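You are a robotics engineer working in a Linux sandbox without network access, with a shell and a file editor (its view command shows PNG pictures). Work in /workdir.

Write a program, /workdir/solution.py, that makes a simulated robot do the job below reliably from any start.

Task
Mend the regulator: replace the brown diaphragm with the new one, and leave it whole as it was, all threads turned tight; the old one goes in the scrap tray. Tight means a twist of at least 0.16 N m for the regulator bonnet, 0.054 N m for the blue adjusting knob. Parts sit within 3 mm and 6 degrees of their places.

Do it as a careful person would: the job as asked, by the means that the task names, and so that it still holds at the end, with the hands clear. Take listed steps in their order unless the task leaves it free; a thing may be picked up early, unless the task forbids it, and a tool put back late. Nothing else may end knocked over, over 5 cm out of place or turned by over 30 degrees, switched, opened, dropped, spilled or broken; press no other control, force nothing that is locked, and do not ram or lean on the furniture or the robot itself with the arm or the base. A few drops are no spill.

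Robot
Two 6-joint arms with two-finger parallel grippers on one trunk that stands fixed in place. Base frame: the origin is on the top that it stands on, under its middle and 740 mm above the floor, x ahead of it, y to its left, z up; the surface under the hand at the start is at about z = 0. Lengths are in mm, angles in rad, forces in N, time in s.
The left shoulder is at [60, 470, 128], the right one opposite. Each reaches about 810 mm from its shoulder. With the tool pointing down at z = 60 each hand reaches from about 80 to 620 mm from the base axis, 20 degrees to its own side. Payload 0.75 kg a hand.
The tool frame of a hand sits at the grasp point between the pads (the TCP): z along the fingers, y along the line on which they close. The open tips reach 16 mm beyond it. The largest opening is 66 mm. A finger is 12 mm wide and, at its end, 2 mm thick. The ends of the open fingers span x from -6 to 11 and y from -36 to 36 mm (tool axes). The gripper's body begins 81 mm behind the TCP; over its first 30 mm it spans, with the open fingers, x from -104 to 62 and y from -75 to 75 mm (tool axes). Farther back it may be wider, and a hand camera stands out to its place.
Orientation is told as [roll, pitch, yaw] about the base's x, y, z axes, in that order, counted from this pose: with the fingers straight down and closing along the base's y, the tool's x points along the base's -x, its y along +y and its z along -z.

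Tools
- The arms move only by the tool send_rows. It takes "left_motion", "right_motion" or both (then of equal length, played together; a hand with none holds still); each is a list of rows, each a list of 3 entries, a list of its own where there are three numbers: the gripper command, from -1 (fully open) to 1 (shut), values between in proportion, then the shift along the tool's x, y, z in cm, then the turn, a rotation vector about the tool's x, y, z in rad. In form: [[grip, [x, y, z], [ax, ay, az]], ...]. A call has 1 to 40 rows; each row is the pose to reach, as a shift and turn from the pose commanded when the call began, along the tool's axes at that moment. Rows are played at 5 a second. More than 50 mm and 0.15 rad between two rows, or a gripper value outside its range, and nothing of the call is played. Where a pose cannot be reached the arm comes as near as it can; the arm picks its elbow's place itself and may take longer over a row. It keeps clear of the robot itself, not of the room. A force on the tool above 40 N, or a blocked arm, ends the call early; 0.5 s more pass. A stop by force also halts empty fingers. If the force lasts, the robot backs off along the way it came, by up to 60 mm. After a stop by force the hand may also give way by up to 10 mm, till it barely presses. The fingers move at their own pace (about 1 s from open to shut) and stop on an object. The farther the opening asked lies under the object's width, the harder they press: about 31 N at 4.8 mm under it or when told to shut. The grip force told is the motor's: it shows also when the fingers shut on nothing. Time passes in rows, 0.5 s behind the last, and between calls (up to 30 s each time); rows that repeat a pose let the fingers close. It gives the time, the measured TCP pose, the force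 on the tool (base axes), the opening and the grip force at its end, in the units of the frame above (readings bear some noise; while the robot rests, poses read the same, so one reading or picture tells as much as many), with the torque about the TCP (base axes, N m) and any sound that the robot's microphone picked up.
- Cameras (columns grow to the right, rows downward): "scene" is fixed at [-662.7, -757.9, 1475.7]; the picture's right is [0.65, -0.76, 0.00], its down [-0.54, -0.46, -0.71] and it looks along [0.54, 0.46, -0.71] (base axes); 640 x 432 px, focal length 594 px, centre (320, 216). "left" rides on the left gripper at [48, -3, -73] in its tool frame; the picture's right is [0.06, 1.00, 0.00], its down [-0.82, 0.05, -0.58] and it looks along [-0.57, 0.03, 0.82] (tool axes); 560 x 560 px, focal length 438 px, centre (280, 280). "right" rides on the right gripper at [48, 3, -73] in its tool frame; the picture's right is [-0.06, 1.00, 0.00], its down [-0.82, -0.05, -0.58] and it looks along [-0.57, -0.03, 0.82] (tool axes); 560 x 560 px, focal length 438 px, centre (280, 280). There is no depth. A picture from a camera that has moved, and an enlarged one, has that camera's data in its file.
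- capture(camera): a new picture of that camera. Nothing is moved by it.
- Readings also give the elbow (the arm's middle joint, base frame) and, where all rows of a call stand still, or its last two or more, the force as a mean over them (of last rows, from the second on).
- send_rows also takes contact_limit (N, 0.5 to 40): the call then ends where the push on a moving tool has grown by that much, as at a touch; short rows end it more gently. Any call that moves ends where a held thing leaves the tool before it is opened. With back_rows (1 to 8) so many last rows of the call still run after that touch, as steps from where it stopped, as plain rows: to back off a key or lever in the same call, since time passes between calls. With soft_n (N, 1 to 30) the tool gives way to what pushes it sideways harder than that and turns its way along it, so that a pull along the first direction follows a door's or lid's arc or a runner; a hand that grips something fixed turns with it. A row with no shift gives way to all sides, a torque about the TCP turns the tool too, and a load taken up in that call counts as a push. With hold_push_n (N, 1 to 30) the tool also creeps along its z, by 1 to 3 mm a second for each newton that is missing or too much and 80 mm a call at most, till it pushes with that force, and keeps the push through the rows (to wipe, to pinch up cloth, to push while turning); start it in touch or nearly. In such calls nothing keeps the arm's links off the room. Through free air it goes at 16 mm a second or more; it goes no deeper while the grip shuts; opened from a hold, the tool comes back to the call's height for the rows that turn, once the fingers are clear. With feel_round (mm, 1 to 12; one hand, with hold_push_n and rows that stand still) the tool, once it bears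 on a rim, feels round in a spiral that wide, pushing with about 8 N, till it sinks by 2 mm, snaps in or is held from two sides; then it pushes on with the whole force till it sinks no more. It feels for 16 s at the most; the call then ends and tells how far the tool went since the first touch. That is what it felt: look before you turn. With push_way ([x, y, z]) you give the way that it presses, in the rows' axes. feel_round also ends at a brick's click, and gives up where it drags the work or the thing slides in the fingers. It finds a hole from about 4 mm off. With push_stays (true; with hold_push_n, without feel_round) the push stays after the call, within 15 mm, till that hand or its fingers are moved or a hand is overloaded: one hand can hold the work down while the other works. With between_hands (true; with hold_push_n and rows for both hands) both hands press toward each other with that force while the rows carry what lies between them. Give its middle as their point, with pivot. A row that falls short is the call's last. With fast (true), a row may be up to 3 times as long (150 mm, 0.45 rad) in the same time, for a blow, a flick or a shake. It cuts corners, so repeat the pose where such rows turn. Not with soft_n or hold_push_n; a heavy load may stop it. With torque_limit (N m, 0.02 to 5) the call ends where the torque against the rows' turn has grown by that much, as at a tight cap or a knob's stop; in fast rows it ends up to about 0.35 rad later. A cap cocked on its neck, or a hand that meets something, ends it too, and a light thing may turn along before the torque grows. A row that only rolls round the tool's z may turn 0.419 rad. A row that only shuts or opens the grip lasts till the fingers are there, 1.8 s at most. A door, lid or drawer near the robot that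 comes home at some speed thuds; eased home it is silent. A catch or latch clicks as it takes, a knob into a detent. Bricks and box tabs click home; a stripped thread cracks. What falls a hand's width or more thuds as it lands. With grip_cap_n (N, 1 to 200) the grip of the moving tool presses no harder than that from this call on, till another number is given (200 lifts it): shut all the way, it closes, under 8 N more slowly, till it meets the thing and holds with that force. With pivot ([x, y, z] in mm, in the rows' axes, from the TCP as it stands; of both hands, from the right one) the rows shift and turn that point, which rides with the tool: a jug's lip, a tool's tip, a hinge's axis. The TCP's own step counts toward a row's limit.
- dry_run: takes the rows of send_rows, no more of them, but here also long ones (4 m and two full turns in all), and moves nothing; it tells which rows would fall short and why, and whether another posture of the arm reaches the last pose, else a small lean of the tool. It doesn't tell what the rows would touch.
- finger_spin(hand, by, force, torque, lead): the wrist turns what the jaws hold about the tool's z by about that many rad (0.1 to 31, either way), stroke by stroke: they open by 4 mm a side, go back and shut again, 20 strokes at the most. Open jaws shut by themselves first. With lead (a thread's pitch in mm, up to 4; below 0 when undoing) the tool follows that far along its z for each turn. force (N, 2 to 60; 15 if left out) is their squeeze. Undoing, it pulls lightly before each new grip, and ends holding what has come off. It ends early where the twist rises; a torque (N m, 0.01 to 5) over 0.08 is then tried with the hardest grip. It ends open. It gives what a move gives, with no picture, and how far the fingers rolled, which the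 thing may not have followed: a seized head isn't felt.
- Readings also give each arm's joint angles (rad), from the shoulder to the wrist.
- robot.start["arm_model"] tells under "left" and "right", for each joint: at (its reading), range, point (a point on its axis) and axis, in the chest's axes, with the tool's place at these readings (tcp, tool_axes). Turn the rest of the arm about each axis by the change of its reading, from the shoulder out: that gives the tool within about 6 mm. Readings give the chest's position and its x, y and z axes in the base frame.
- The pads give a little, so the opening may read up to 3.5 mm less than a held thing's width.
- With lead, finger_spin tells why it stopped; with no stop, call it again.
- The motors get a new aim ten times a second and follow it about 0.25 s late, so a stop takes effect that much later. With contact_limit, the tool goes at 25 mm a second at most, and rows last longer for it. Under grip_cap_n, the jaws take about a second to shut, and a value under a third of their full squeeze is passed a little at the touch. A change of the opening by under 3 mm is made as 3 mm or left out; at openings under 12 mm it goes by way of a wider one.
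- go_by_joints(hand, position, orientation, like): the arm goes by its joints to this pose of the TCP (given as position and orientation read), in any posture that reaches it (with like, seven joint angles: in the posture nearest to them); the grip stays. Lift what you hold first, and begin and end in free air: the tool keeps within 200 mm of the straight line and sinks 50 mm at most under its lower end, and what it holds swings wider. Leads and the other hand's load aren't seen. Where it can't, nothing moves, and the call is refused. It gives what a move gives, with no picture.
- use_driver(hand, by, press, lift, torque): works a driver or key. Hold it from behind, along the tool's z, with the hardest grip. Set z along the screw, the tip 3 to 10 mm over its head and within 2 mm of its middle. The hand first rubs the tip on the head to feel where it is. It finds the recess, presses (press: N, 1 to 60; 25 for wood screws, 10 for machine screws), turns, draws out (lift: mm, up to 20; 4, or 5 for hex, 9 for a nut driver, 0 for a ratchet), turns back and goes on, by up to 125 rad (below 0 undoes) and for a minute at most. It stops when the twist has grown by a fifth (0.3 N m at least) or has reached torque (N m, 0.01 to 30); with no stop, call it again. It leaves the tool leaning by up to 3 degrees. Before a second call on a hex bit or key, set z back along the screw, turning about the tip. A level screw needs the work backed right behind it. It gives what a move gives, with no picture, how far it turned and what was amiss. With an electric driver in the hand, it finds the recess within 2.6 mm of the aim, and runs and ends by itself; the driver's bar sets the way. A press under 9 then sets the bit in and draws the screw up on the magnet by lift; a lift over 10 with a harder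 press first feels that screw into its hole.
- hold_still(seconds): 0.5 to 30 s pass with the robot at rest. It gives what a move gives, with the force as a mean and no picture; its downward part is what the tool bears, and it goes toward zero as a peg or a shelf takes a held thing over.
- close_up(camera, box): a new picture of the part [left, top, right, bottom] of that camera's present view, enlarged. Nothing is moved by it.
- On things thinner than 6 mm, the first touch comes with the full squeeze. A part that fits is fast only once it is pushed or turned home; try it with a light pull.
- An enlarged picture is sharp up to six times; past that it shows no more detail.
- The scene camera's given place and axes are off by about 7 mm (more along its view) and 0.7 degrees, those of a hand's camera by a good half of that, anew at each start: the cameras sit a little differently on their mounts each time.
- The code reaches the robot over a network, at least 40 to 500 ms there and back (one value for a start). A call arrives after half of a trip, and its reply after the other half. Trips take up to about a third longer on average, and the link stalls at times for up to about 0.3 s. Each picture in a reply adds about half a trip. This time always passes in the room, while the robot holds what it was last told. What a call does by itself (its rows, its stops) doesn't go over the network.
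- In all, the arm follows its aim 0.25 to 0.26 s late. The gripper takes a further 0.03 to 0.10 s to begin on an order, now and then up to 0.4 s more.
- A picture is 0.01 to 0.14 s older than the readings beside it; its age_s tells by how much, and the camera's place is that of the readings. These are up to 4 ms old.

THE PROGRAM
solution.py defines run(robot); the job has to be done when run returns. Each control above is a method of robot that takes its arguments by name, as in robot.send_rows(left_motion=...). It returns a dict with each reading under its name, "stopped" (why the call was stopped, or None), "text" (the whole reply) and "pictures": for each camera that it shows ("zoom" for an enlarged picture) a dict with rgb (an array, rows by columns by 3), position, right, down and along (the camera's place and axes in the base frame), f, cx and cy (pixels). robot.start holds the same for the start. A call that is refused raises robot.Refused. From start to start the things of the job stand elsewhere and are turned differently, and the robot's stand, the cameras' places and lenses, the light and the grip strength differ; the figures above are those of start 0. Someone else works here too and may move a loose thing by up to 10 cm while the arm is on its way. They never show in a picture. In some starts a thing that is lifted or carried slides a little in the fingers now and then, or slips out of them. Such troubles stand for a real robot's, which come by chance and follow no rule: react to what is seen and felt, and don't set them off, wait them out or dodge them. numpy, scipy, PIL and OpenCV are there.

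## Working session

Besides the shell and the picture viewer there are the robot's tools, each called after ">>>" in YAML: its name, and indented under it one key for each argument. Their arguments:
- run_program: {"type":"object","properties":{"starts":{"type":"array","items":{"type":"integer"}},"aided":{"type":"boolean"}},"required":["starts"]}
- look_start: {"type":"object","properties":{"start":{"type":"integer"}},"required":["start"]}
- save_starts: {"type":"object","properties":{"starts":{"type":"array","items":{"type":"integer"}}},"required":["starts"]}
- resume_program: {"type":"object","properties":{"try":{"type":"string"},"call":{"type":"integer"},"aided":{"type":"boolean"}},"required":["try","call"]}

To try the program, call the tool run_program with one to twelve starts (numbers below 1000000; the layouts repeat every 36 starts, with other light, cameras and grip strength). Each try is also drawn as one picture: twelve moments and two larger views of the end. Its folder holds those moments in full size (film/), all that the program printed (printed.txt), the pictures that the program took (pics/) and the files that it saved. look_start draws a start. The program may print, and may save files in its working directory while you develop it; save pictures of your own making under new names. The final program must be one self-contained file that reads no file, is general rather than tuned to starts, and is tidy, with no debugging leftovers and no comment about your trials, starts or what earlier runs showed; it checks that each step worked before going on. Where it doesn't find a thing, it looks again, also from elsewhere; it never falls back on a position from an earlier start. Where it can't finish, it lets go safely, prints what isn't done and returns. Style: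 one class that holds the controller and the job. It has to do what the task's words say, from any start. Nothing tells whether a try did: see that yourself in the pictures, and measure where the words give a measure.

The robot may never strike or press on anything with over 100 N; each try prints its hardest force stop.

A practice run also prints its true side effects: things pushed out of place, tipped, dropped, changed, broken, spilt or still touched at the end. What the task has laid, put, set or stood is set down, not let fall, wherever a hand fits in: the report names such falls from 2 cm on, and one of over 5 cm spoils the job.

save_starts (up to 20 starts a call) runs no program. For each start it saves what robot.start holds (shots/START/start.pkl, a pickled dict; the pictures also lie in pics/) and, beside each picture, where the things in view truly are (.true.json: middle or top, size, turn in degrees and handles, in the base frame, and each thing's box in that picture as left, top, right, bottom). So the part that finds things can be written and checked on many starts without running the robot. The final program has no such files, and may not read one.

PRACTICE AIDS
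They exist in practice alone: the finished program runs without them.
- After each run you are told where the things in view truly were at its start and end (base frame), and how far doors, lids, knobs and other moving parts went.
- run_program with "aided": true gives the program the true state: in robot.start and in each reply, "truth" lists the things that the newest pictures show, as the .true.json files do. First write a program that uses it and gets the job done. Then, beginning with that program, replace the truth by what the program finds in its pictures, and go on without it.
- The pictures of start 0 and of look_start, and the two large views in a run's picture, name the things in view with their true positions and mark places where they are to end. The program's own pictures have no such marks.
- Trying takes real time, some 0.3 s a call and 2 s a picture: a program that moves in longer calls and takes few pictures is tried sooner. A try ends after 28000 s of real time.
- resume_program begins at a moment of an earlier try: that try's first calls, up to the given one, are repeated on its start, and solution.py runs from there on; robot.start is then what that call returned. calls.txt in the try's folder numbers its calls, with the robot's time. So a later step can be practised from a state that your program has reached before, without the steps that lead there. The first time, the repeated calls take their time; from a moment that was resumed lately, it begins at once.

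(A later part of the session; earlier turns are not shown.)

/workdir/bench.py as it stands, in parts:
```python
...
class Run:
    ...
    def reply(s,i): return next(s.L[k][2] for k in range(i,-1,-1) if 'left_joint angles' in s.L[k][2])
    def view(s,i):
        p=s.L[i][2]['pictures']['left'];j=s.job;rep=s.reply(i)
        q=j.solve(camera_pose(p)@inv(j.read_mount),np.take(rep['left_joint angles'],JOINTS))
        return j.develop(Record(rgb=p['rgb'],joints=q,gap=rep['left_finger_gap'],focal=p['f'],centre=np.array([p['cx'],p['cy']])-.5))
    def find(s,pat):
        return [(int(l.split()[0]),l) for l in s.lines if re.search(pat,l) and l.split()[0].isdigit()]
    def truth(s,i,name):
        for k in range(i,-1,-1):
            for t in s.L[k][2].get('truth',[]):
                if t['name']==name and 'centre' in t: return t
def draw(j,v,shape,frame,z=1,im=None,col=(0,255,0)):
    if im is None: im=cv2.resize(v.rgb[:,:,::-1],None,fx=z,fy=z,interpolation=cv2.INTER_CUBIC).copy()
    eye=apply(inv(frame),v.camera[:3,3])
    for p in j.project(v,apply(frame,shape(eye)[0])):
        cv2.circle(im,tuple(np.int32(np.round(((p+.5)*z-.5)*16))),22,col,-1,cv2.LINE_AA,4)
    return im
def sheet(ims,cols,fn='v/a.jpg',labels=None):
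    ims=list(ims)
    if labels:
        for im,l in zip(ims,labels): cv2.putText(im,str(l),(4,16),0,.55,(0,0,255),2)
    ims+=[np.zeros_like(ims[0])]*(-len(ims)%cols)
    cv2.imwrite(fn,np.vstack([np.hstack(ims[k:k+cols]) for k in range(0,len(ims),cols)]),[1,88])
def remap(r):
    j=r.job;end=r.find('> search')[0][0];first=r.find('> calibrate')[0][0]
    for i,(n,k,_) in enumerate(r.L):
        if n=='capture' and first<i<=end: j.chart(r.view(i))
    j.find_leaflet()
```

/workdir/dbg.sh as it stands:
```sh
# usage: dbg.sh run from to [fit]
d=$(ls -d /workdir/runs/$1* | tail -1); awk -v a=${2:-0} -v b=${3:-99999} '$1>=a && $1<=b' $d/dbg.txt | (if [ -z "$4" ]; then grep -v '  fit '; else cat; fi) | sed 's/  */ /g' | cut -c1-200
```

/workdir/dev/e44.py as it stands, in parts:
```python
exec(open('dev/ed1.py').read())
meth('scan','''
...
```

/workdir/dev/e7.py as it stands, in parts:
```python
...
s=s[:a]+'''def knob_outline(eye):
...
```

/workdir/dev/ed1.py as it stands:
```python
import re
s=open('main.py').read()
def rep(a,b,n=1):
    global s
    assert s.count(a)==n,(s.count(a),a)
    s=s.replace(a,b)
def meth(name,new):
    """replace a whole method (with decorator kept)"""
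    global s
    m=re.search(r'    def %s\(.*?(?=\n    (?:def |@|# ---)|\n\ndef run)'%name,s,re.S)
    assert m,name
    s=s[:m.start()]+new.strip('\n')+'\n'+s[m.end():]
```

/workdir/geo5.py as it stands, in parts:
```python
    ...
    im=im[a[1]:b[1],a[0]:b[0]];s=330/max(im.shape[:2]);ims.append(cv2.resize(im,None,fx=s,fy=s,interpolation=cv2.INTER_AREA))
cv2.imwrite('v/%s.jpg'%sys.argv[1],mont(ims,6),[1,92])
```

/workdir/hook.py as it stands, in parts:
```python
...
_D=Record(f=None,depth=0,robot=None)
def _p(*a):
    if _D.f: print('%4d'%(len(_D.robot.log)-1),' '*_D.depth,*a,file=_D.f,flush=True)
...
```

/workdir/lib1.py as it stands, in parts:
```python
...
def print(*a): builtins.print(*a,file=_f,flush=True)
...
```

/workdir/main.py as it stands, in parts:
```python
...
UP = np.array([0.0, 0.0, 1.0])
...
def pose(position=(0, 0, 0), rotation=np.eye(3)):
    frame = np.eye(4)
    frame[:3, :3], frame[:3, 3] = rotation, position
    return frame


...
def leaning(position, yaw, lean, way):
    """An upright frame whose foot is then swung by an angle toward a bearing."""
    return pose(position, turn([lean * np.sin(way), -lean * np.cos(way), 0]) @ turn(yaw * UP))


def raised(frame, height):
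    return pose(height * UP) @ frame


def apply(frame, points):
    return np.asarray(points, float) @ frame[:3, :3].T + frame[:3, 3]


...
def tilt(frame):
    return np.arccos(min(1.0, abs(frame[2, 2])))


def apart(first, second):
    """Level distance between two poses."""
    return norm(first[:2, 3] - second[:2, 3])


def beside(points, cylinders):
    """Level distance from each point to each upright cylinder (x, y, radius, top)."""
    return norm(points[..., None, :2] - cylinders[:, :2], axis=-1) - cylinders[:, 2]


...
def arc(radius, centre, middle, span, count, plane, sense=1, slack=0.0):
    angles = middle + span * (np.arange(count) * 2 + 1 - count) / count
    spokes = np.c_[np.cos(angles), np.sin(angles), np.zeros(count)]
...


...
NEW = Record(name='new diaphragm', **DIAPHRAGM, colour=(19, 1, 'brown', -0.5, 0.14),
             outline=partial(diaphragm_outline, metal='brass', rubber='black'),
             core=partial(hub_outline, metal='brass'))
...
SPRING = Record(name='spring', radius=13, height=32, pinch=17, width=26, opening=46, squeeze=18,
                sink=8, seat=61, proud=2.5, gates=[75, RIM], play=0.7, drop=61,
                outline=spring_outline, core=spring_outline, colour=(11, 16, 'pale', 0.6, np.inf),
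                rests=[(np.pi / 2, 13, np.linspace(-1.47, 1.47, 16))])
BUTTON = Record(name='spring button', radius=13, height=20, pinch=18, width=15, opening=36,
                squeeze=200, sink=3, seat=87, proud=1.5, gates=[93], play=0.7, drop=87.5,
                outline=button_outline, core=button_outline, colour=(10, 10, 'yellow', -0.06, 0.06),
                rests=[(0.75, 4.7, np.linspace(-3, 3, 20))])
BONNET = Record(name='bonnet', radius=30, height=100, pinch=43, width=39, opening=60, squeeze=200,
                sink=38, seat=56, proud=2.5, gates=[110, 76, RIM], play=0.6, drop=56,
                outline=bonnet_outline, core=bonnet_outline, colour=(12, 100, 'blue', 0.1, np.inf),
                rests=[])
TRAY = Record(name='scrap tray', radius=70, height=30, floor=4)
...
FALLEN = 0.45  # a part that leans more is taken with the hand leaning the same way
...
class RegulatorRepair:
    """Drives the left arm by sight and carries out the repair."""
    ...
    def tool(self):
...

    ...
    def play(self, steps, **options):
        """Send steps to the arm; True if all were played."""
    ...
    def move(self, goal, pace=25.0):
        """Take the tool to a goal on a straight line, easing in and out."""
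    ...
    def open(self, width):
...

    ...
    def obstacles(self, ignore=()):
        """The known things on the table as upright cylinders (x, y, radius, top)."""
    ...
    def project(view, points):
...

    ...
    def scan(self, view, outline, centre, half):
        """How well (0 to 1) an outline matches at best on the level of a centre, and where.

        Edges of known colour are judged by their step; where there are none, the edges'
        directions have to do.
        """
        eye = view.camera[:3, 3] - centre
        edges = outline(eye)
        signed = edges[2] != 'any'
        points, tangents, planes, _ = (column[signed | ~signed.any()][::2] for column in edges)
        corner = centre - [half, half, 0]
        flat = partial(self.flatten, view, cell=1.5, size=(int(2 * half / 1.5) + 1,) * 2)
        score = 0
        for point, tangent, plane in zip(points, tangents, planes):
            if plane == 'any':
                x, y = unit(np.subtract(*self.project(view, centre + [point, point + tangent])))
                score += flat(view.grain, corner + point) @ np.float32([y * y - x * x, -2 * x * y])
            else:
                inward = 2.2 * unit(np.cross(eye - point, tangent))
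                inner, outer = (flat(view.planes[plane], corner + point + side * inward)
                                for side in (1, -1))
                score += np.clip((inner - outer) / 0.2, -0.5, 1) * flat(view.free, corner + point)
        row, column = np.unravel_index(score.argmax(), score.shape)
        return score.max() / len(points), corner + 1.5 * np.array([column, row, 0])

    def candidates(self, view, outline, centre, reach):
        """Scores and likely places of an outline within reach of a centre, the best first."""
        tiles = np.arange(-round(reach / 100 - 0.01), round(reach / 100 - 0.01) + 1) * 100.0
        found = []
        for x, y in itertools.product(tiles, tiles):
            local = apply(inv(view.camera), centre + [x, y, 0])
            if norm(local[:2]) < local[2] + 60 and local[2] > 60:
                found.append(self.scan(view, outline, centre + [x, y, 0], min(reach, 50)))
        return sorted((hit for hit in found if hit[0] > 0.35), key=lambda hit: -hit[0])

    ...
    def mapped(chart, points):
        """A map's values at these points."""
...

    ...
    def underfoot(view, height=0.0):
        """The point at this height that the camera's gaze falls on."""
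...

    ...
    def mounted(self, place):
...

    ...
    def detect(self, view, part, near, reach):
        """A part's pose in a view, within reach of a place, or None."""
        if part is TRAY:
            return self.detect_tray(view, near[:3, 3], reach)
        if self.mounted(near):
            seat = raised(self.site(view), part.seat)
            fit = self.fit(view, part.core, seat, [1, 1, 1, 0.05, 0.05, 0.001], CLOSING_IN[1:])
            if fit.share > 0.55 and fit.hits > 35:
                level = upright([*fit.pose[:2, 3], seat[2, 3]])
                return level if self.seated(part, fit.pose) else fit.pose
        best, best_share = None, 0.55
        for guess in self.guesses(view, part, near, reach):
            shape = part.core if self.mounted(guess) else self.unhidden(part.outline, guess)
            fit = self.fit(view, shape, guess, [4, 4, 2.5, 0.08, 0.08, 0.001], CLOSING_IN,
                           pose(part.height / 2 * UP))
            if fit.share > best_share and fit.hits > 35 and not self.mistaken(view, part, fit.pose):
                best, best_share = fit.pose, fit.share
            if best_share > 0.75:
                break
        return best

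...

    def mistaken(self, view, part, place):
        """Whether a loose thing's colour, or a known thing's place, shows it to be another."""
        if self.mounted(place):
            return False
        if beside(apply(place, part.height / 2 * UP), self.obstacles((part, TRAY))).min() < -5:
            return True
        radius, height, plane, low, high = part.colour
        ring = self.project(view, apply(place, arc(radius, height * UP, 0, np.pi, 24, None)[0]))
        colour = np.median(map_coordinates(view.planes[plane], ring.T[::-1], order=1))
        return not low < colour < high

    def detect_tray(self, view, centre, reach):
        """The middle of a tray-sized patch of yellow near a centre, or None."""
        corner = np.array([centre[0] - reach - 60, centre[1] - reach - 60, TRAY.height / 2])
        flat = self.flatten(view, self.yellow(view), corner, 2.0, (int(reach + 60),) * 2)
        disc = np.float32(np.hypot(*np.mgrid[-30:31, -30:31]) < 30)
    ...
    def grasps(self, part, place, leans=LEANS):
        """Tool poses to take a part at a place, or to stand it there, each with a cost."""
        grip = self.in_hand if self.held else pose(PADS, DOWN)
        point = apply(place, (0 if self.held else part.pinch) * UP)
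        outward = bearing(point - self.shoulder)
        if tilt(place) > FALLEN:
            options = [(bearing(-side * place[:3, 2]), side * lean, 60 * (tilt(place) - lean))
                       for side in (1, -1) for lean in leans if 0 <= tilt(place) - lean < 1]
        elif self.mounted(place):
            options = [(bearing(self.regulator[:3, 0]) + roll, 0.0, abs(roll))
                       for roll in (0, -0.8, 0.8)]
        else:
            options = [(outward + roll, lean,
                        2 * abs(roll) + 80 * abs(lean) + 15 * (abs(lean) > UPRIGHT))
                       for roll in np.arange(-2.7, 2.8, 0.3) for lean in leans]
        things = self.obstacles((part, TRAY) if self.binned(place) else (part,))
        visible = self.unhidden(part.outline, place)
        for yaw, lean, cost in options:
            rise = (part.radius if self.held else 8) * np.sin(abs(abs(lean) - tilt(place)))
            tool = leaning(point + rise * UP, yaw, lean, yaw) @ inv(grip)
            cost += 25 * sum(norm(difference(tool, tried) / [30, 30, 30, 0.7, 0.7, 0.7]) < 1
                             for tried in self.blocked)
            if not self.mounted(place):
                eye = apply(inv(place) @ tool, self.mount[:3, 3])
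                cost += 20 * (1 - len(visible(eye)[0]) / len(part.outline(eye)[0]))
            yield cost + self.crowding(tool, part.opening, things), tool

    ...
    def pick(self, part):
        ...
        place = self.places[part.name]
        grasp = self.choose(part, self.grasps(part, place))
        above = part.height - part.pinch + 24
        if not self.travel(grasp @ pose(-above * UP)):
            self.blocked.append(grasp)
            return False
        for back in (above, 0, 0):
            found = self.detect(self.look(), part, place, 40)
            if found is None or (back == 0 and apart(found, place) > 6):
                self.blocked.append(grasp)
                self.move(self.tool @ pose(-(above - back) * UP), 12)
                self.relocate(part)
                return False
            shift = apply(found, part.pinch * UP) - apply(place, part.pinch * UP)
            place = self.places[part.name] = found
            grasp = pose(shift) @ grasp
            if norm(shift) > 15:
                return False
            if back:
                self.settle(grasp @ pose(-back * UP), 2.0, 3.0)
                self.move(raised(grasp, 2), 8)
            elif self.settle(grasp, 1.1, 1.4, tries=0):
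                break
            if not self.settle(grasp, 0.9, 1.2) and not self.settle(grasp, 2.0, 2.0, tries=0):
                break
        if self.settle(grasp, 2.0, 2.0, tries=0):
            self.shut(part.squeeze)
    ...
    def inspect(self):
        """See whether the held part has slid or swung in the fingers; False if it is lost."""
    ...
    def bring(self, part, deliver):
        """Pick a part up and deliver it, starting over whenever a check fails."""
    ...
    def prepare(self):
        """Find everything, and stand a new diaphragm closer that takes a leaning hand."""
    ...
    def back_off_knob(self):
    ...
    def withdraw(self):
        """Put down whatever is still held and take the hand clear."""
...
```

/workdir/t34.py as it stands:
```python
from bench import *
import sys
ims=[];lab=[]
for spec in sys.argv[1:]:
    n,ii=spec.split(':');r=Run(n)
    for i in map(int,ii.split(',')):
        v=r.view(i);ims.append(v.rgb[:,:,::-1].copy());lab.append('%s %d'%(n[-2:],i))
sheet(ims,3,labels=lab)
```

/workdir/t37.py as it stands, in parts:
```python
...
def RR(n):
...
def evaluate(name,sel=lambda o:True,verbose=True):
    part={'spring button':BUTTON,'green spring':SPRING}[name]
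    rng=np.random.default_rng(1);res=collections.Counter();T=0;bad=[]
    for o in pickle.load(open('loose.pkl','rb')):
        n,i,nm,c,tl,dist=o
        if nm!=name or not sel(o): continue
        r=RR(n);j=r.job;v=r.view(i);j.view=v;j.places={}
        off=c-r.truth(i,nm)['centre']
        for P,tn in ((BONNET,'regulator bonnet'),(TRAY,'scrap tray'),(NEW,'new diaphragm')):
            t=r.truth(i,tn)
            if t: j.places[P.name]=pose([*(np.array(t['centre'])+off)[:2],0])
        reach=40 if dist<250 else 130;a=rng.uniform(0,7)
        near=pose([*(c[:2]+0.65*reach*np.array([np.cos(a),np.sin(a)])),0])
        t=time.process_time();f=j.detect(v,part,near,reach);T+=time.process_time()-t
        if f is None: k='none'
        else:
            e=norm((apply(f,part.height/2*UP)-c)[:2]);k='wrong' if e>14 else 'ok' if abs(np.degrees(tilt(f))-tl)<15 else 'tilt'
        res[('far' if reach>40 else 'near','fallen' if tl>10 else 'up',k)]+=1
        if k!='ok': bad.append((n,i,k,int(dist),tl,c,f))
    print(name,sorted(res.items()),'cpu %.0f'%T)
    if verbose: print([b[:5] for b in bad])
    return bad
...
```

View /workdir/v/a.jpg

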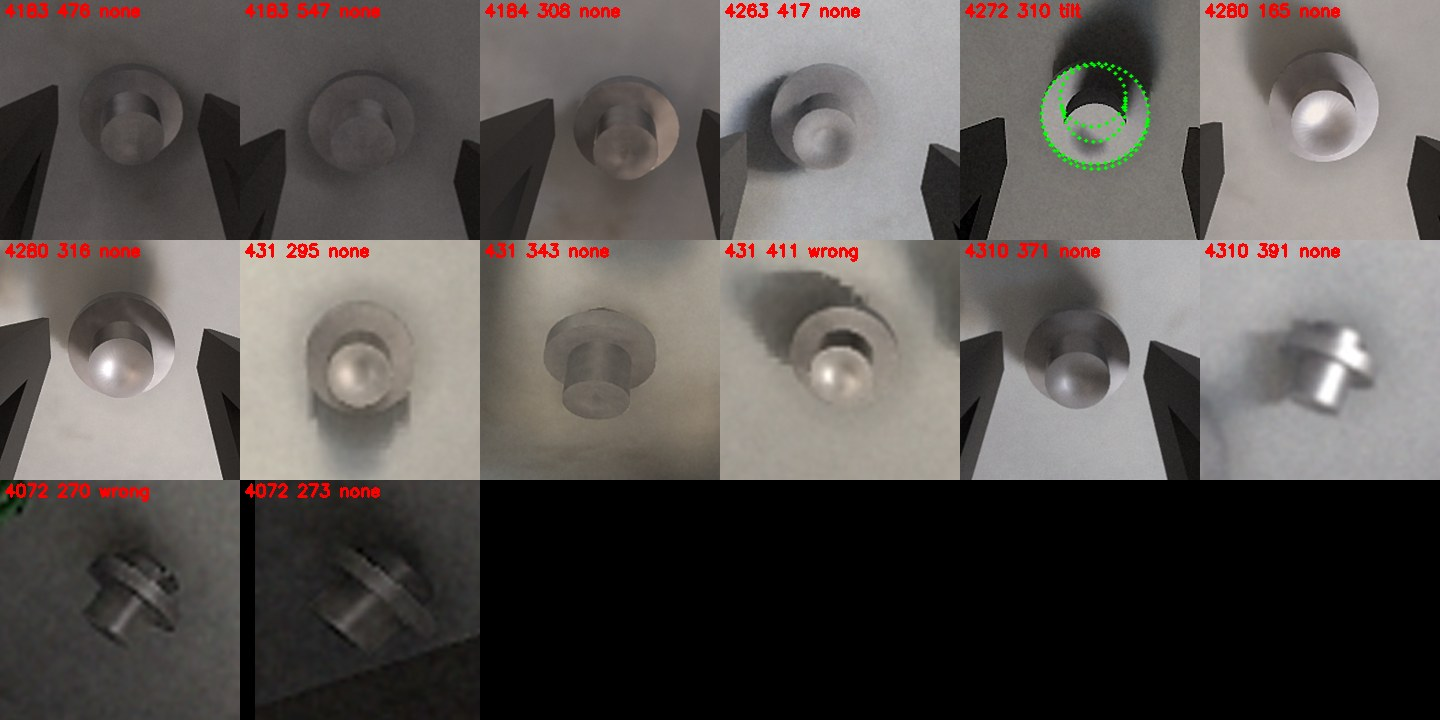

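```bash
cd /workdir && cat > dev/e45.py <<'EOF'
exec(open('dev/ed1.py').read())
rep('''        corner = centre - [half, half, 0]
        flat = partial(self.flatten, view, cell=1.5, size=(int(2 * half / 1.5) + 1,) * 2)
''','''        corner, cell = centre - [half, half, 0], np.clip(norm(eye) / 300, 0.5, 1.5)
        flat = partial(self.flatten, view, cell=cell, size=(int(2 * half / cell) + 1,) * 2)
''')
rep("corner + 1.5 * np.array([column, row, 0])","corner + cell * np.array([column, row, 0])")
rep("if hit[0] > 0.35)","if hit[0] > 0.3)")
open('main.py','w').write(s)
EOF
python3 dev/e45.py; python3 t37.py s > /tmp/a.txt & sleep 20; python3 t37.py b; wait; cat /tmp/a.txt
```

```text
spring button [(('far', 'fallen', 'none'), 1), (('far', 'fallen', 'ok'), 5), (('far', 'fallen', 'wrong'), 1), (('far', 'up', 'none'), 2), (('far', 'up', 'ok'), 25), (('far', 'up', 'wrong'), 1), (('near', 'fallen', 'ok'), 1), (('near', 'up', 'ok'), 36)] cpu 54
[('043_start1', 295, 'none', 380, 0), ('043_start1', 411, 'wrong', 396, 0), ('043_start10', 391, 'none', 401, 43), ('043_start4', 232, 'none', 372, 0), ('040_start72', 270, 'wrong', 508, 43)]
green spring [(('far', 'fallen', 'ok'), 12), (('far', 'up', 'none'), 1), (('far', 'up', 'ok'), 11), (('near', 'fallen', 'ok'), 1), (('near', 'up', 'ok'), 49)] cpu 39
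[('040_start72', 189, 'none', 393, 0)]
```

```bash
cd /workdir && cat > t39.py <<'EOF'
from t37 import *
part={'b':BUTTON,'s':SPRING}[sys.argv[1]]
ims=[];tot=0
F=RegulatorRepair.fit;S={}
def fit(self,*a,**k):
    f=F(self,*a,**k);S[f.pose.tobytes()]=f.share;return f
RegulatorRepair.fit=fit
for n in sys.argv[2:]:
    r=RR(n);j=r.job;end=r.find('> search')[0][0]
    bon=r.truth(end,'regulator bonnet');off=j.regulator[:3,3]-[*bon['centre'][:2],0];j.places={BONNET.name:raised(j.regulator,52)}
    for P,tn in ((TRAY,'scrap tray'),(NEW,'new diaphragm')):
        j.places[P.name]=pose([*(np.array(r.truth(end,tn)['centre'])+off)[:2],0])
    for i in [i for i in range(end+1) if r.L[i][0]=='capture'][-10:]:
        v=r.view(i);j.view=v;f=j.detect(v,part,pose(j.underfoot(v)),220);tot+=1
        if f is not None:
            c=apply(f,part.height/2*UP);print(n,i,c.round(),'tilt %.0f share %.2f'%(np.degrees(tilt(f)),S[f.tobytes()]),'table',j.mapped(j.table,c[None]),j.mapped(j.clutter,c[None]))
            im=cv2.copyMakeBorder(draw(j,v,part.outline,f,3),100,100,100,100,0);x,y=np.clip(np.int32(j.project(v,c)*3),0,1680);ims.append(im[y:y+200,x:x+200].copy())
print(len(ims),'of',tot)
if ims: sheet(ims,8,'v/%s.jpg'%sys.argv[1])
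EOF
python3 t39.py s 042_start72 042_start63 043_start10 043_start17 > /tmp/a.txt & python3 t39.py b 042_start72 042_start63 043_start10 043_start17; wait; cat /tmp/a.txt
```

```text
042_start72 47 [ 282. -356.   12.] tilt 44 share 0.57 table [0.] [False]
042_start63 48 [ 5. 14. 13.] tilt 45 share 0.72 table [-3.2] [ True]
043_start10 39 [ 6.  8. 13.] tilt 44 share 0.60 table [-2.2] [ True]
043_start10 43 [ 362. -346.   11.] tilt 40 share 0.74 table [0.] [False]
043_start17 44 [ 252. -206.   10.] tilt 47 share 0.66 table [-3.2] [ True]
043_start17 46 [ 254. -351.   11.] tilt 40 share 0.62 table [0.] [False]
043_start17 48 [-27.   6.  12.] tilt 51 share 0.61 table [-3.2] [ True]
043_start17 57 [479. 483.  11.] tilt 41 share 0.62 table [-1.6] [ True]
8 of 40
042_start72 58 [551. 709.  13.] tilt 87 share 0.62 table [-1.6] [ True]
043_start10 52 [603. 128.  12.] tilt 87 share 0.67 table [-1.6] [ True]
043_start17 60 [510. 702.  12.] tilt 85 share 0.79 table [-1.6] [ True]
3 of 40
```

View /workdir/v/b.jpg

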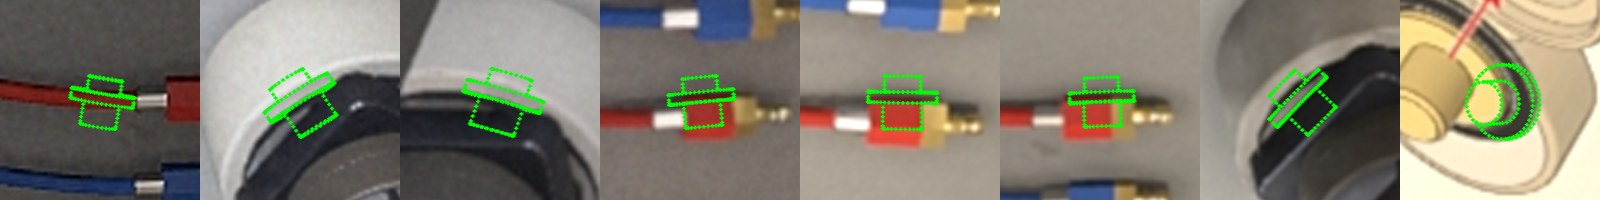

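```bash
cd /workdir && cat > dev/e46.py <<'EOF'
exec(open('dev/ed1.py').read())
meth('mistaken','''
    def mistaken(self, view, part, place):
        """Whether a loose thing's colour, or what is known to be there, shows it to be another."""
        if self.mounted(place):
            return False
        middle = apply(place, [part.height / 2 * UP])
        if tilt(place) > FALLEN and self.mapped(self.table, middle) <= 0:
            return True
        if beside(middle, self.obstacles((part, TRAY))).min() < -5:
            return True
        radius, height, plane, low, high = part.colour
        ring = self.project(view, apply(place, arc(radius, height * UP, 0, np.pi, 24, None)[0]))
        colour = np.median(map_coordinates(view.planes[plane], ring.T[::-1], order=1))
        return not low < colour < high
''')
rep("tool = leaning(point + rise * UP, yaw, lean, yaw) @ inv(grip)","tool = leaning(point + rise * place[:3, 2], yaw, lean, yaw) @ inv(grip)")
rep('''            if found is None or (back == 0 and apart(found, place) > 6):
''','''            if found is None or (back == 0 and apart(found, place) > 8):
''')
rep('''            place = self.places[part.name] = found
            grasp = pose(shift) @ grasp
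            if norm(shift) > 15:
                return False
''','''            swung = norm(found[:3, 2] - place[:3, 2]) > 0.25
            place = self.places[part.name] = found
            grasp = pose(shift) @ grasp
            if swung or norm(shift) > 15:
                return False
''')
open('main.py','w').write(s)
EOF
python3 dev/e46.py; cat > exp2.py <<'EOF'

# ---- experiment: injected drops, normal flow
INJ={'spring':[('park',58)],'spring button':[('park',35)]}
def _inject(job,part,h):
    job.move(raised(job.tool,h-(job.tool@job.in_hand)[2,3]),8)
    g=job.grip;job.grip=1-(part.width+6)/33;job.play(np.zeros((1,6)));job.grip=g;job.play(np.zeros((2,6)))
    _p('INJECT',part.name,h)
_sd=RegulatorRepair.set_down
def _set_down(self,part,place):
    if INJ.get(part.name) and INJ[part.name][0][0]=='park':
        _inject(self,part,INJ[part.name].pop(0)[1])
        if not self.inspect(): return None
    return _sd(self,part,place)
RegulatorRepair.set_down=_set_down
def _exp(job):
    try:
        job.prepare();job.back_off_knob()
        for p in (BONNET,BUTTON,SPRING): job.bring(p,job.park)
        print('parked')
    except RuntimeError as e: print('FAILED',e)
    job.withdraw()
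RegulatorRepair.run=_exp
EOF
cat main.py hook.py exp2.py > solution.py; python3 -c "import solution"
```

```text
(no output)
```

>>> run_program:
  starts: [1,10,13,20]
  aided: true

```text
start 1: the program ran to its end; ended at 482 s after 258 calls; force stops 0; side effects: none; picture: runs/044_start1/film.png
truly, at the start (base frame, mm): new diaphragm middle [147.0, 52.0, 9.0], turned -131.0 degrees; regulator bonnet middle [250.0, 70.0, 84.0], turned -90.0 degrees; blue adjusting knob middle [250.0, 70.0, 129.0], turned -90.0 degrees; scrap tray top [314.0, -83.0, 4.0], turned -82.0 degrees; scrap tray middle [314.0, -83.0, 15.0], turned -82.0 degrees; leaflet middle [513.0, 117.0, 133.0], turned -95.0 degrees; work gloves middle [518.0, 476.0, 13.0], turned -170.0 degrees
truly, at the end (base frame, mm): new diaphragm middle [147.0, 52.0, 9.0], turned -131.0 degrees; green spring middle [278.0, 320.0, 16.0], turned 74.0 degrees; spring button middle [299.0, 239.0, 10.0], turned -168.0 degrees; regulator bonnet middle [161.0, 242.0, 32.0], turned -63.0 degrees; blue adjusting knob middle [161.0, 242.0, 80.0], turned -65.0 degrees; brown diaphragm middle [250.0, 70.0, 66.0], turned -90.0 degrees; scrap tray top [314.0, -83.0, 4.0], turned -82.0 degrees; red hose middle [275.0, -537.0, 5.0]; red hose plug middle [368.0, -465.0, 9.0], turned -90.0 degrees; blue hose plug middle [368.0, -405.0, 9.0], turned -90.0 degrees; red hose plug middle [368.0, -610.0, 9.0], turned -90.0 degrees; leaflet middle [513.0, 117.0, 133.0], turned -95.0 degrees; work gloves middle [518.0, 476.0, 13.0], turned -170.0 degrees
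parked
calls 259 t 482.3 cpu 22

start 10: the program ran to its end; ended at 517 s after 255 calls; force stops 0; side effects: none; picture: runs/044_start10/film.png
truly, at the start (base frame, mm): new diaphragm middle [148.0, 179.0, 9.0], turned 34.0 degrees; regulator bonnet middle [250.0, 170.0, 84.0], turned -90.0 degrees; blue adjusting knob middle [250.0, 170.0, 129.0], turned -90.0 degrees; scrap tray top [298.0, -147.0, 4.0], turned -107.0 degrees; leaflet middle [439.0, 195.0, 133.0], turned -99.0 degrees; red hose middle [275.0, -437.0, 5.0]; red hose plug middle [368.0, -510.0, 9.0], turned -90.0 degrees; red hose plug middle [368.0, -365.0, 9.0], turned -90.0 degrees; blue hose plug middle [368.0, -305.0, 9.0], turned -90.0 degrees; work gloves middle [518.0, 576.0, 13.0], turned -170.0 degrees; hose chart middle [630.0, -600.0, 148.0], turned -90.0 degrees
truly, at the end (base frame, mm): new diaphragm middle [148.0, 179.0, 9.0], turned 34.0 degrees; green spring middle [298.0, 495.0, 16.0], turned -111.0 degrees; regulator bonnet middle [191.0, 320.0, 32.0], turned -97.0 degrees; blue adjusting knob middle [191.0, 320.0, 80.0], turned -99.0 degrees; brown diaphragm middle [250.0, 170.0, 66.0], turned -90.0 degrees; scrap tray top [298.0, -147.0, 4.0], turned -107.0 degrees; red hose middle [275.0, -437.0, 5.0]; red hose plug middle [368.0, -510.0, 9.0], turned -90.0 degrees; red hose plug middle [368.0, -365.0, 9.0], turned -90.0 degrees; work gloves middle [518.0, 576.0, 13.0], turned -170.0 degrees; blue hose plug middle [368.0, -305.0, 9.0], turned -90.0 degrees; leaflet middle [439.0, 195.0, 133.0], turned -99.0 degrees; hose chart middle [630.0, -600.0, 148.0], turned -90.0 degrees
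parked
calls 256 t 516.8 cpu 24

start 13: the program ran to its end; ended at 483 s after 193 calls; force stops 0; side effects: none; picture: runs/044_start13/film.png
truly, at the start (base frame, mm): new diaphragm middle [195.0, 81.0, 9.0], turned 139.0 degrees; regulator bonnet middle [300.0, 120.0, 84.0], turned -90.0 degrees; blue adjusting knob middle [300.0, 120.0, 129.0], turned -90.0 degrees; scrap tray top [222.0, -150.0, 4.0], turned -78.0 degrees; scrap tray middle [222.0, -150.0, 15.0], turned -78.0 degrees; leaflet middle [574.0, 34.0, 133.0], turned -100.0 degrees; blue hose plug middle [418.0, -355.0, 9.0], turned -90.0 degrees
truly, at the end (base frame, mm): new diaphragm middle [195.0, 81.0, 9.0], turned 139.0 degrees; green spring middle [300.0, 120.0, 77.0], turned -90.0 degrees; regulator bonnet middle [226.0, 260.0, 32.0], turned -77.0 degrees; blue adjusting knob middle [226.0, 260.0, 80.0], turned -80.0 degrees; brown diaphragm middle [300.0, 120.0, 66.0], turned -90.0 degrees; scrap tray top [222.0, -150.0, 4.0], turned -78.0 degrees; red hose middle [325.0, -487.0, 5.0]; red hose plug middle [418.0, -415.0, 9.0], turned -90.0 degrees; red hose plug middle [418.0, -560.0, 9.0], turned -90.0 degrees; blue hose plug middle [418.0, -355.0, 9.0], turned -90.0 degrees; scrap tray middle [222.0, -150.0, 15.0], turned -78.0 degrees; leaflet middle [574.0, 34.0, 133.0], turned -100.0 degrees
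FAILED the spring button was not found
calls 194 t 482.9 cpu 53

start 20: the program ran to its end; ended at 647 s after 299 calls; force stops 0; side effects: none; picture: runs/044_start20/film.png
truly, at the start (base frame, mm): new diaphragm middle [155.0, -24.0, 9.0], turned -69.0 degrees; regulator bonnet middle [300.0, 120.0, 84.0], turned -90.0 degrees; blue adjusting knob middle [300.0, 120.0, 129.0], turned -90.0 degrees; scrap tray top [272.0, -88.0, 4.0], turned -115.0 degrees; scrap tray middle [272.0, -88.0, 15.0], turned -115.0 degrees; leaflet middle [574.0, 19.0, 133.0], turned -93.0 degrees
truly, at the end (base frame, mm): new diaphragm middle [217.0, 249.0, 9.0], turned 7.0 degrees; green spring middle [180.0, 167.0, 16.0], turned 156.0 degrees; spring button middle [234.0, 329.0, 10.0], turned 150.0 degrees; regulator bonnet middle [375.0, 299.0, 32.0], turned -31.0 degrees; blue adjusting knob middle [375.0, 299.0, 80.0], turned -33.0 degrees; brown diaphragm middle [300.0, 120.0, 66.0], turned -90.0 degrees; scrap tray top [272.0, -88.0, 4.0], turned -115.0 degrees; red hose middle [325.0, -487.0, 5.0]; red hose plug middle [418.0, -415.0, 9.0], turned -90.0 degrees; red hose plug middle [418.0, -560.0, 9.0], turned -90.0 degrees; blue hose plug middle [418.0, -355.0, 9.0], turned -90.0 degrees; scrap tray middle [272.0, -88.0, 15.0], turned -115.0 degrees; leaflet middle [574.0, 19.0, 133.0], turned -93.0 degrees
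parked
calls 300 t 646.6 cpu 26
```

```bash
cd /workdir && cat > inj.sh <<'EOF'
d=$(ls -d /workdir/runs/$1* | tail -1); echo "== $d"
awk '/INJECT/{on=1} on' $d/dbg.txt | grep -E "INJECT|detect view|< pick|< park|> relocate|> search|stopped|shut|choose|< bring|TRUE (green spring|spring button).*tilt [1-9][0-9]" | sed -E 's/  */ /g; s/detect view (spring button|spring|bonnet|new diaphragm|brown diaphragm) <[^>]*>/det/; s/ t=.*//; s/TRUE (green spring|spring button)/T/; s/(tilt [0-9]+) .*/\1/; s/\.[0-9]//g' | awk '{k=$2; if(k=="T"&&pk=="T")next; pk=k; print}' | cut -c1-60 | head -${2:-60} | tr '\n' ';'; echo
EOF
for r in 044_start1 044_start10 044_start13 044_start20; do sh inj.sh ${r}\$ 2>/dev/null; done 2>/dev/null; sed -i 's/runs\/$1\*/runs\/$1/' inj.sh; for r in 044_start1 044_start10 044_start13 044_start20; do sh inj.sh $r 45; done
```

```text
== 

== 

== 

== 

== /workdir/runs/044_start1
 166 INJECT spring button 35; 167 < park -> False ; 169 choose -> <[300 239 65] t0 y-44> ; 172 det 40 -> <[302 251 -1] t0 y-0> ; 172 < pick -> False ; 174 choose -> <[302 251 26] t0 y-25> ; 176 det 40 -> <[302 251 -0] t0 y-0> ; 179 det 40 -> <[302 251 -0] t0 y-0> ; 180 shut 200 -> None gap 13 force 27; 182 < pick -> True ; 184 choose -> <[300 239 27] t0 y-27> ; 196 det 40 -> <[299 240 -0] t0 y-27> ; 196 < park -> True ; 196 < bring -> None ; 198 choose -> <[251 70 87] t0 y46> ; 202 det 40 -> <[251 71 60] t0 y0> ; 208 det 40 -> <[251 71 60] t0 y0> ; 209 shut 18 -> None gap 24 force 17; 211 < pick -> True ; 213 choose -> <[280 320. 27] t0 y-34> ; 220 T [219, 306, 16] tilt 180; 221 INJECT spring 58; 222 < park -> False ; 224 choose -> <[279 317 87. ] t0 y-35> ; 227 det 40 -> None ; 228 > relocate spring; 231 det 130 -> <[220 305 -1] t1 y0> ; 231 < pick -> False ; 233 choose -> <[219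 306 25] t4 y-97> ; 235 det 40 -> <[219 305 -1] t1 y0> ; 240 det 40 -> <[219 306 -0] t1 y0> ; 241 T [222, 305, 16] tilt 180; 241 shut 18 -> None gap 24 force 16; 243 T [224, 304, 29] tilt 179; 243 < pick -> True ; 245 choose -> <[279 320 27] t5 y-34> ; 246 T [224, 302, 50] tilt 179; 256 det 40 -> <[278 320 -0] t0 y-34> ; 256 < park -> True ; 256 < bring -> None ;
== /workdir/runs/044_start10
 152 INJECT spring button 35; 153 < park -> False ; 155 choose -> <[260 476 63. ] t0 y2> ; 158 det 40 -> <[269 435 -0] t10 y0> ; 158 < pick -> False ; 160 choose -> <[268 438 28] t0 y-9> ; 162 det 40 -> None ; 163 > relocate spring button; 166 det 130 -> <[269 437 -0] t10 y0> ; 166 < pick -> False ; 168 choose -> <[266 439 28] t0 y43> ; 170 det 40 -> <[268. 439 2] t2 y0> ; 174 det 40 -> <[268. 440. 3] t3 y-0> ; 175 shut 200 -> None gap 14 force 20; 177 T [268, 437, 23] tilt 180; 177 < pick -> True ; 179 T [268, 436, 23] tilt 180; 179 choose -> <[271. 430 29] t4 y41> ; 180 T [268, 437, 37] tilt 180; 196 det 40 -> <[275 425 3] t2 y-0> ; 196 < park -> True ; 196 < bring -> None ; 198 choose -> <[249 172 88] t0 y47> ; 202 det 40 -> <[251 172 61] t0 y0> ; 209 det 40 -> <[251 173 61] t0 y0> ; 210 shut 18 -> None gap 24 force 16; 212 < pick -> True ; 214 choose -> <[300 499 26] t0 y24> ; 222 INJECT spring 58; 223 < park -> False ; 225 choose -> <[300 496 85] t0 y23> ; 228 det 40 -> <[301 493 -1] t1 y-0> ; 228 < pick -> False ; 230 choose -> <[301 493 25] t0 y23> ; 232 det 40 -> <[301 493 -1] t1 y-0> ; 236 det 40 -> <[301 494. -0] t1 y-0> ; 237 shut 18 -> None gap 24 force 16; 239 < pick -> True ; 241 choose -> <[300 500. 27] t1 y24> ; 253 det 40 -> <[298 497 -1] t1 y24> ; 253 < park -> True ; 253 < bring -> None ;
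== /workdir/runs/044_start13
 151 INJECT spring button 35; 152 < park -> False ; 154 choose -> <[359 298 62] t0 y-30> ; 157 det 40 -> None ; 158 > relocate spring button; 161 det 130 -> None ; 161 > search spring button; 164 det 220 -> None ; 166 det 220 -> None ; 169 det 220 -> <[360 277 3] t38 y6> ; 172 det 40 -> None ; 174 det 220 -> None ; 177 det 220 -> None ; 180 det 220 -> None ; 184 det 220 -> None ; 186 det 220 -> None ; 189 det 220 -> None ; 192 det 220 -> None ;
== /workdir/runs/044_start20
 210 INJECT spring button 35; 211 < park -> False ; 213 choose -> <[232 318. 62] t0 y-41> ; 216 det 40 -> <[234. 313 -0] t0 y-0> ; 216 < pick -> False ; 218 choose -> <[234. 313 27] t0 y-76> ; 220 det 40 -> <[234 312 -0] t0 y-0> ; 224 det 40 -> <[233 312 -0] t0 y0> ; 225 shut 200 -> None gap 13 force 30; 227 < pick -> True ; 229 choose -> <[230 319 28] t0 y-76> ; 241 det 40 -> <[228. 320 -0] t0 y-0> ; 241 < park -> True ; 241 < bring -> None ; 243 choose -> <[289 110 87] t0 y44> ; 247 det 40 -> <[289 110 61] t0 y0> ; 251 det 40 -> <[289 110 61] t0 y0> ; 252 shut 18 -> None gap 24 force 16; 254 < pick -> True ; 256 choose -> <[170 159 27] t0 y-70> ; 264 INJECT spring 58; 265 < park -> False ; 267 choose -> <[172 157. 88] t0 y-87> ; 270 det 40 -> <[170 152 -0] t0 y0> ; 270 < pick -> False ; 272 choose -> <[170 152 26] t0 y-71> ; 274 det 40 -> <[170 152 0] t1 y-0> ; 278 det 40 -> <[170 152 0] t0 y0> ; 279 shut 18 -> None gap 24 force 16; 281 < pick -> True ; 283 choose -> <[170 158 27] t1 y-70> ; 297 det 40 -> <[170 158 0] t1 y-70> ; 297 < park -> True ; 297 < bring -> None ;
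```

```bash
cd /workdir && grep "TRUE spring button" runs/044_start13/dbg.txt | tail -3; python3 t34.py 044_start13:157,161,169,172 044_start10:162,170
```

```text
 147        TRUE spring button [355.0, 297.0, 35.0] tilt 0 [25.0, 45.0]
 149        TRUE spring button [355.0, 297.0, 45.0] tilt 0 [35.0, 55.0]
 150       TRUE spring button [351.0, 277.0, 12.0] tilt 120 [-5.0, 28.0]
```

View /workdir/v/a.jpg

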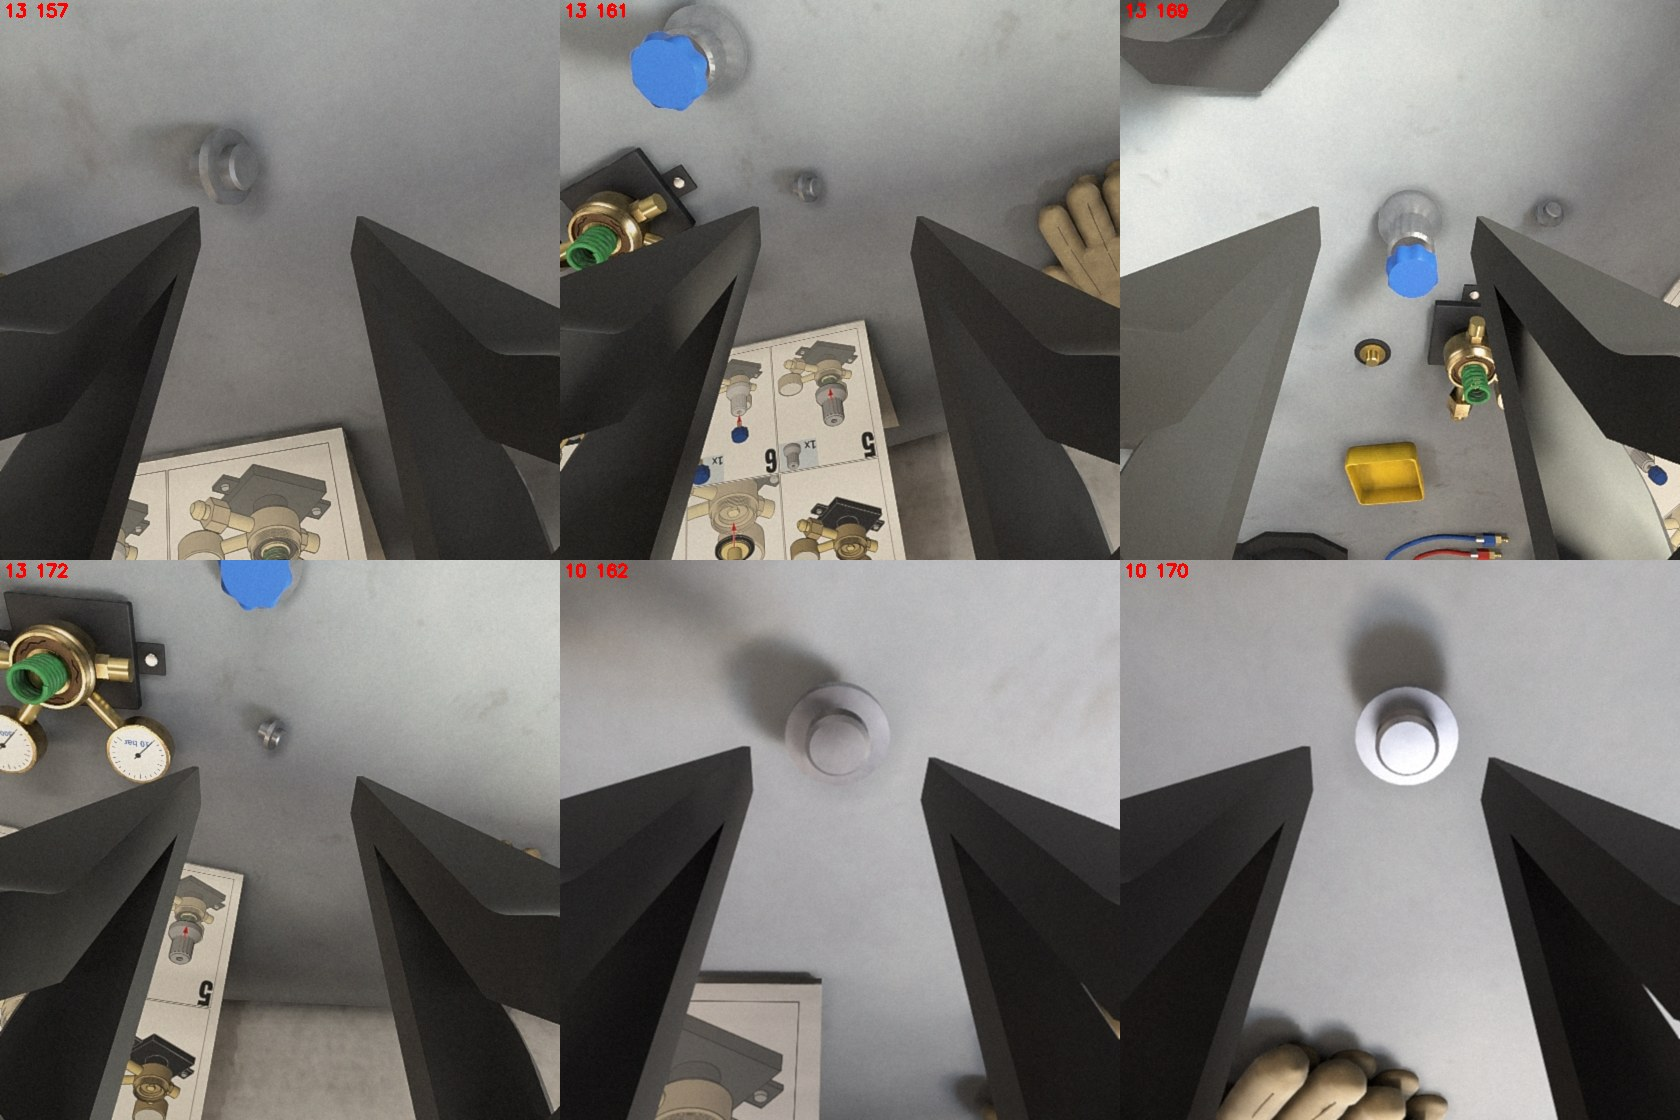

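```bash
cd /workdir && cat > exp3.py <<'EOF'

# ---- experiment: drops of bonnet and diaphragm
def _true(job,name):
    for n,k,r in _D.robot.log[::-1]:
        for t in r.get('truth',[]):
            if t['name']==name and 'centre' in t: return t['centre'],t.get('tilt')
def _inject(job,part,h):
    job.move(raised(job.tool,h-(job.tool@job.in_hand)[2,3]),8)
    g=job.grip;job.grip=1-(part.width+5)/33;job.play(np.zeros((1,6)));job.grip=g;job.play(np.zeros((2,6)))
    _p('INJECT',part.name,h)
    t=_true(job,{'bonnet':'regulator bonnet'}.get(part.name,part.name));print(part.name,h,t,'gap',job.reply['left_finger_gap'],end='; ')
    return t[1]<10
def _exp(job):
    job.prepare()
    def drops(part,hs):
        hs=list(hs)
        def deliver(p):
            ok=_inject(job,p,hs.pop(0));job.inspect()
            return True if not ok else not hs
        job.bring(part,deliver)
    try:
        drops(NEW,(35,55))
        job.back_off_knob()
        drops(BONNET,(85,115))
        job.bring(BONNET,job.park)
        drops(BONNET,(30,45,58))
    except RuntimeError as e: print('FAILED',e)
    job.withdraw()
RegulatorRepair.run=_exp
EOF
cat main.py hook.py exp3.py > solution.py; python3 -c "import solution"
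```

```text
(no output)
```

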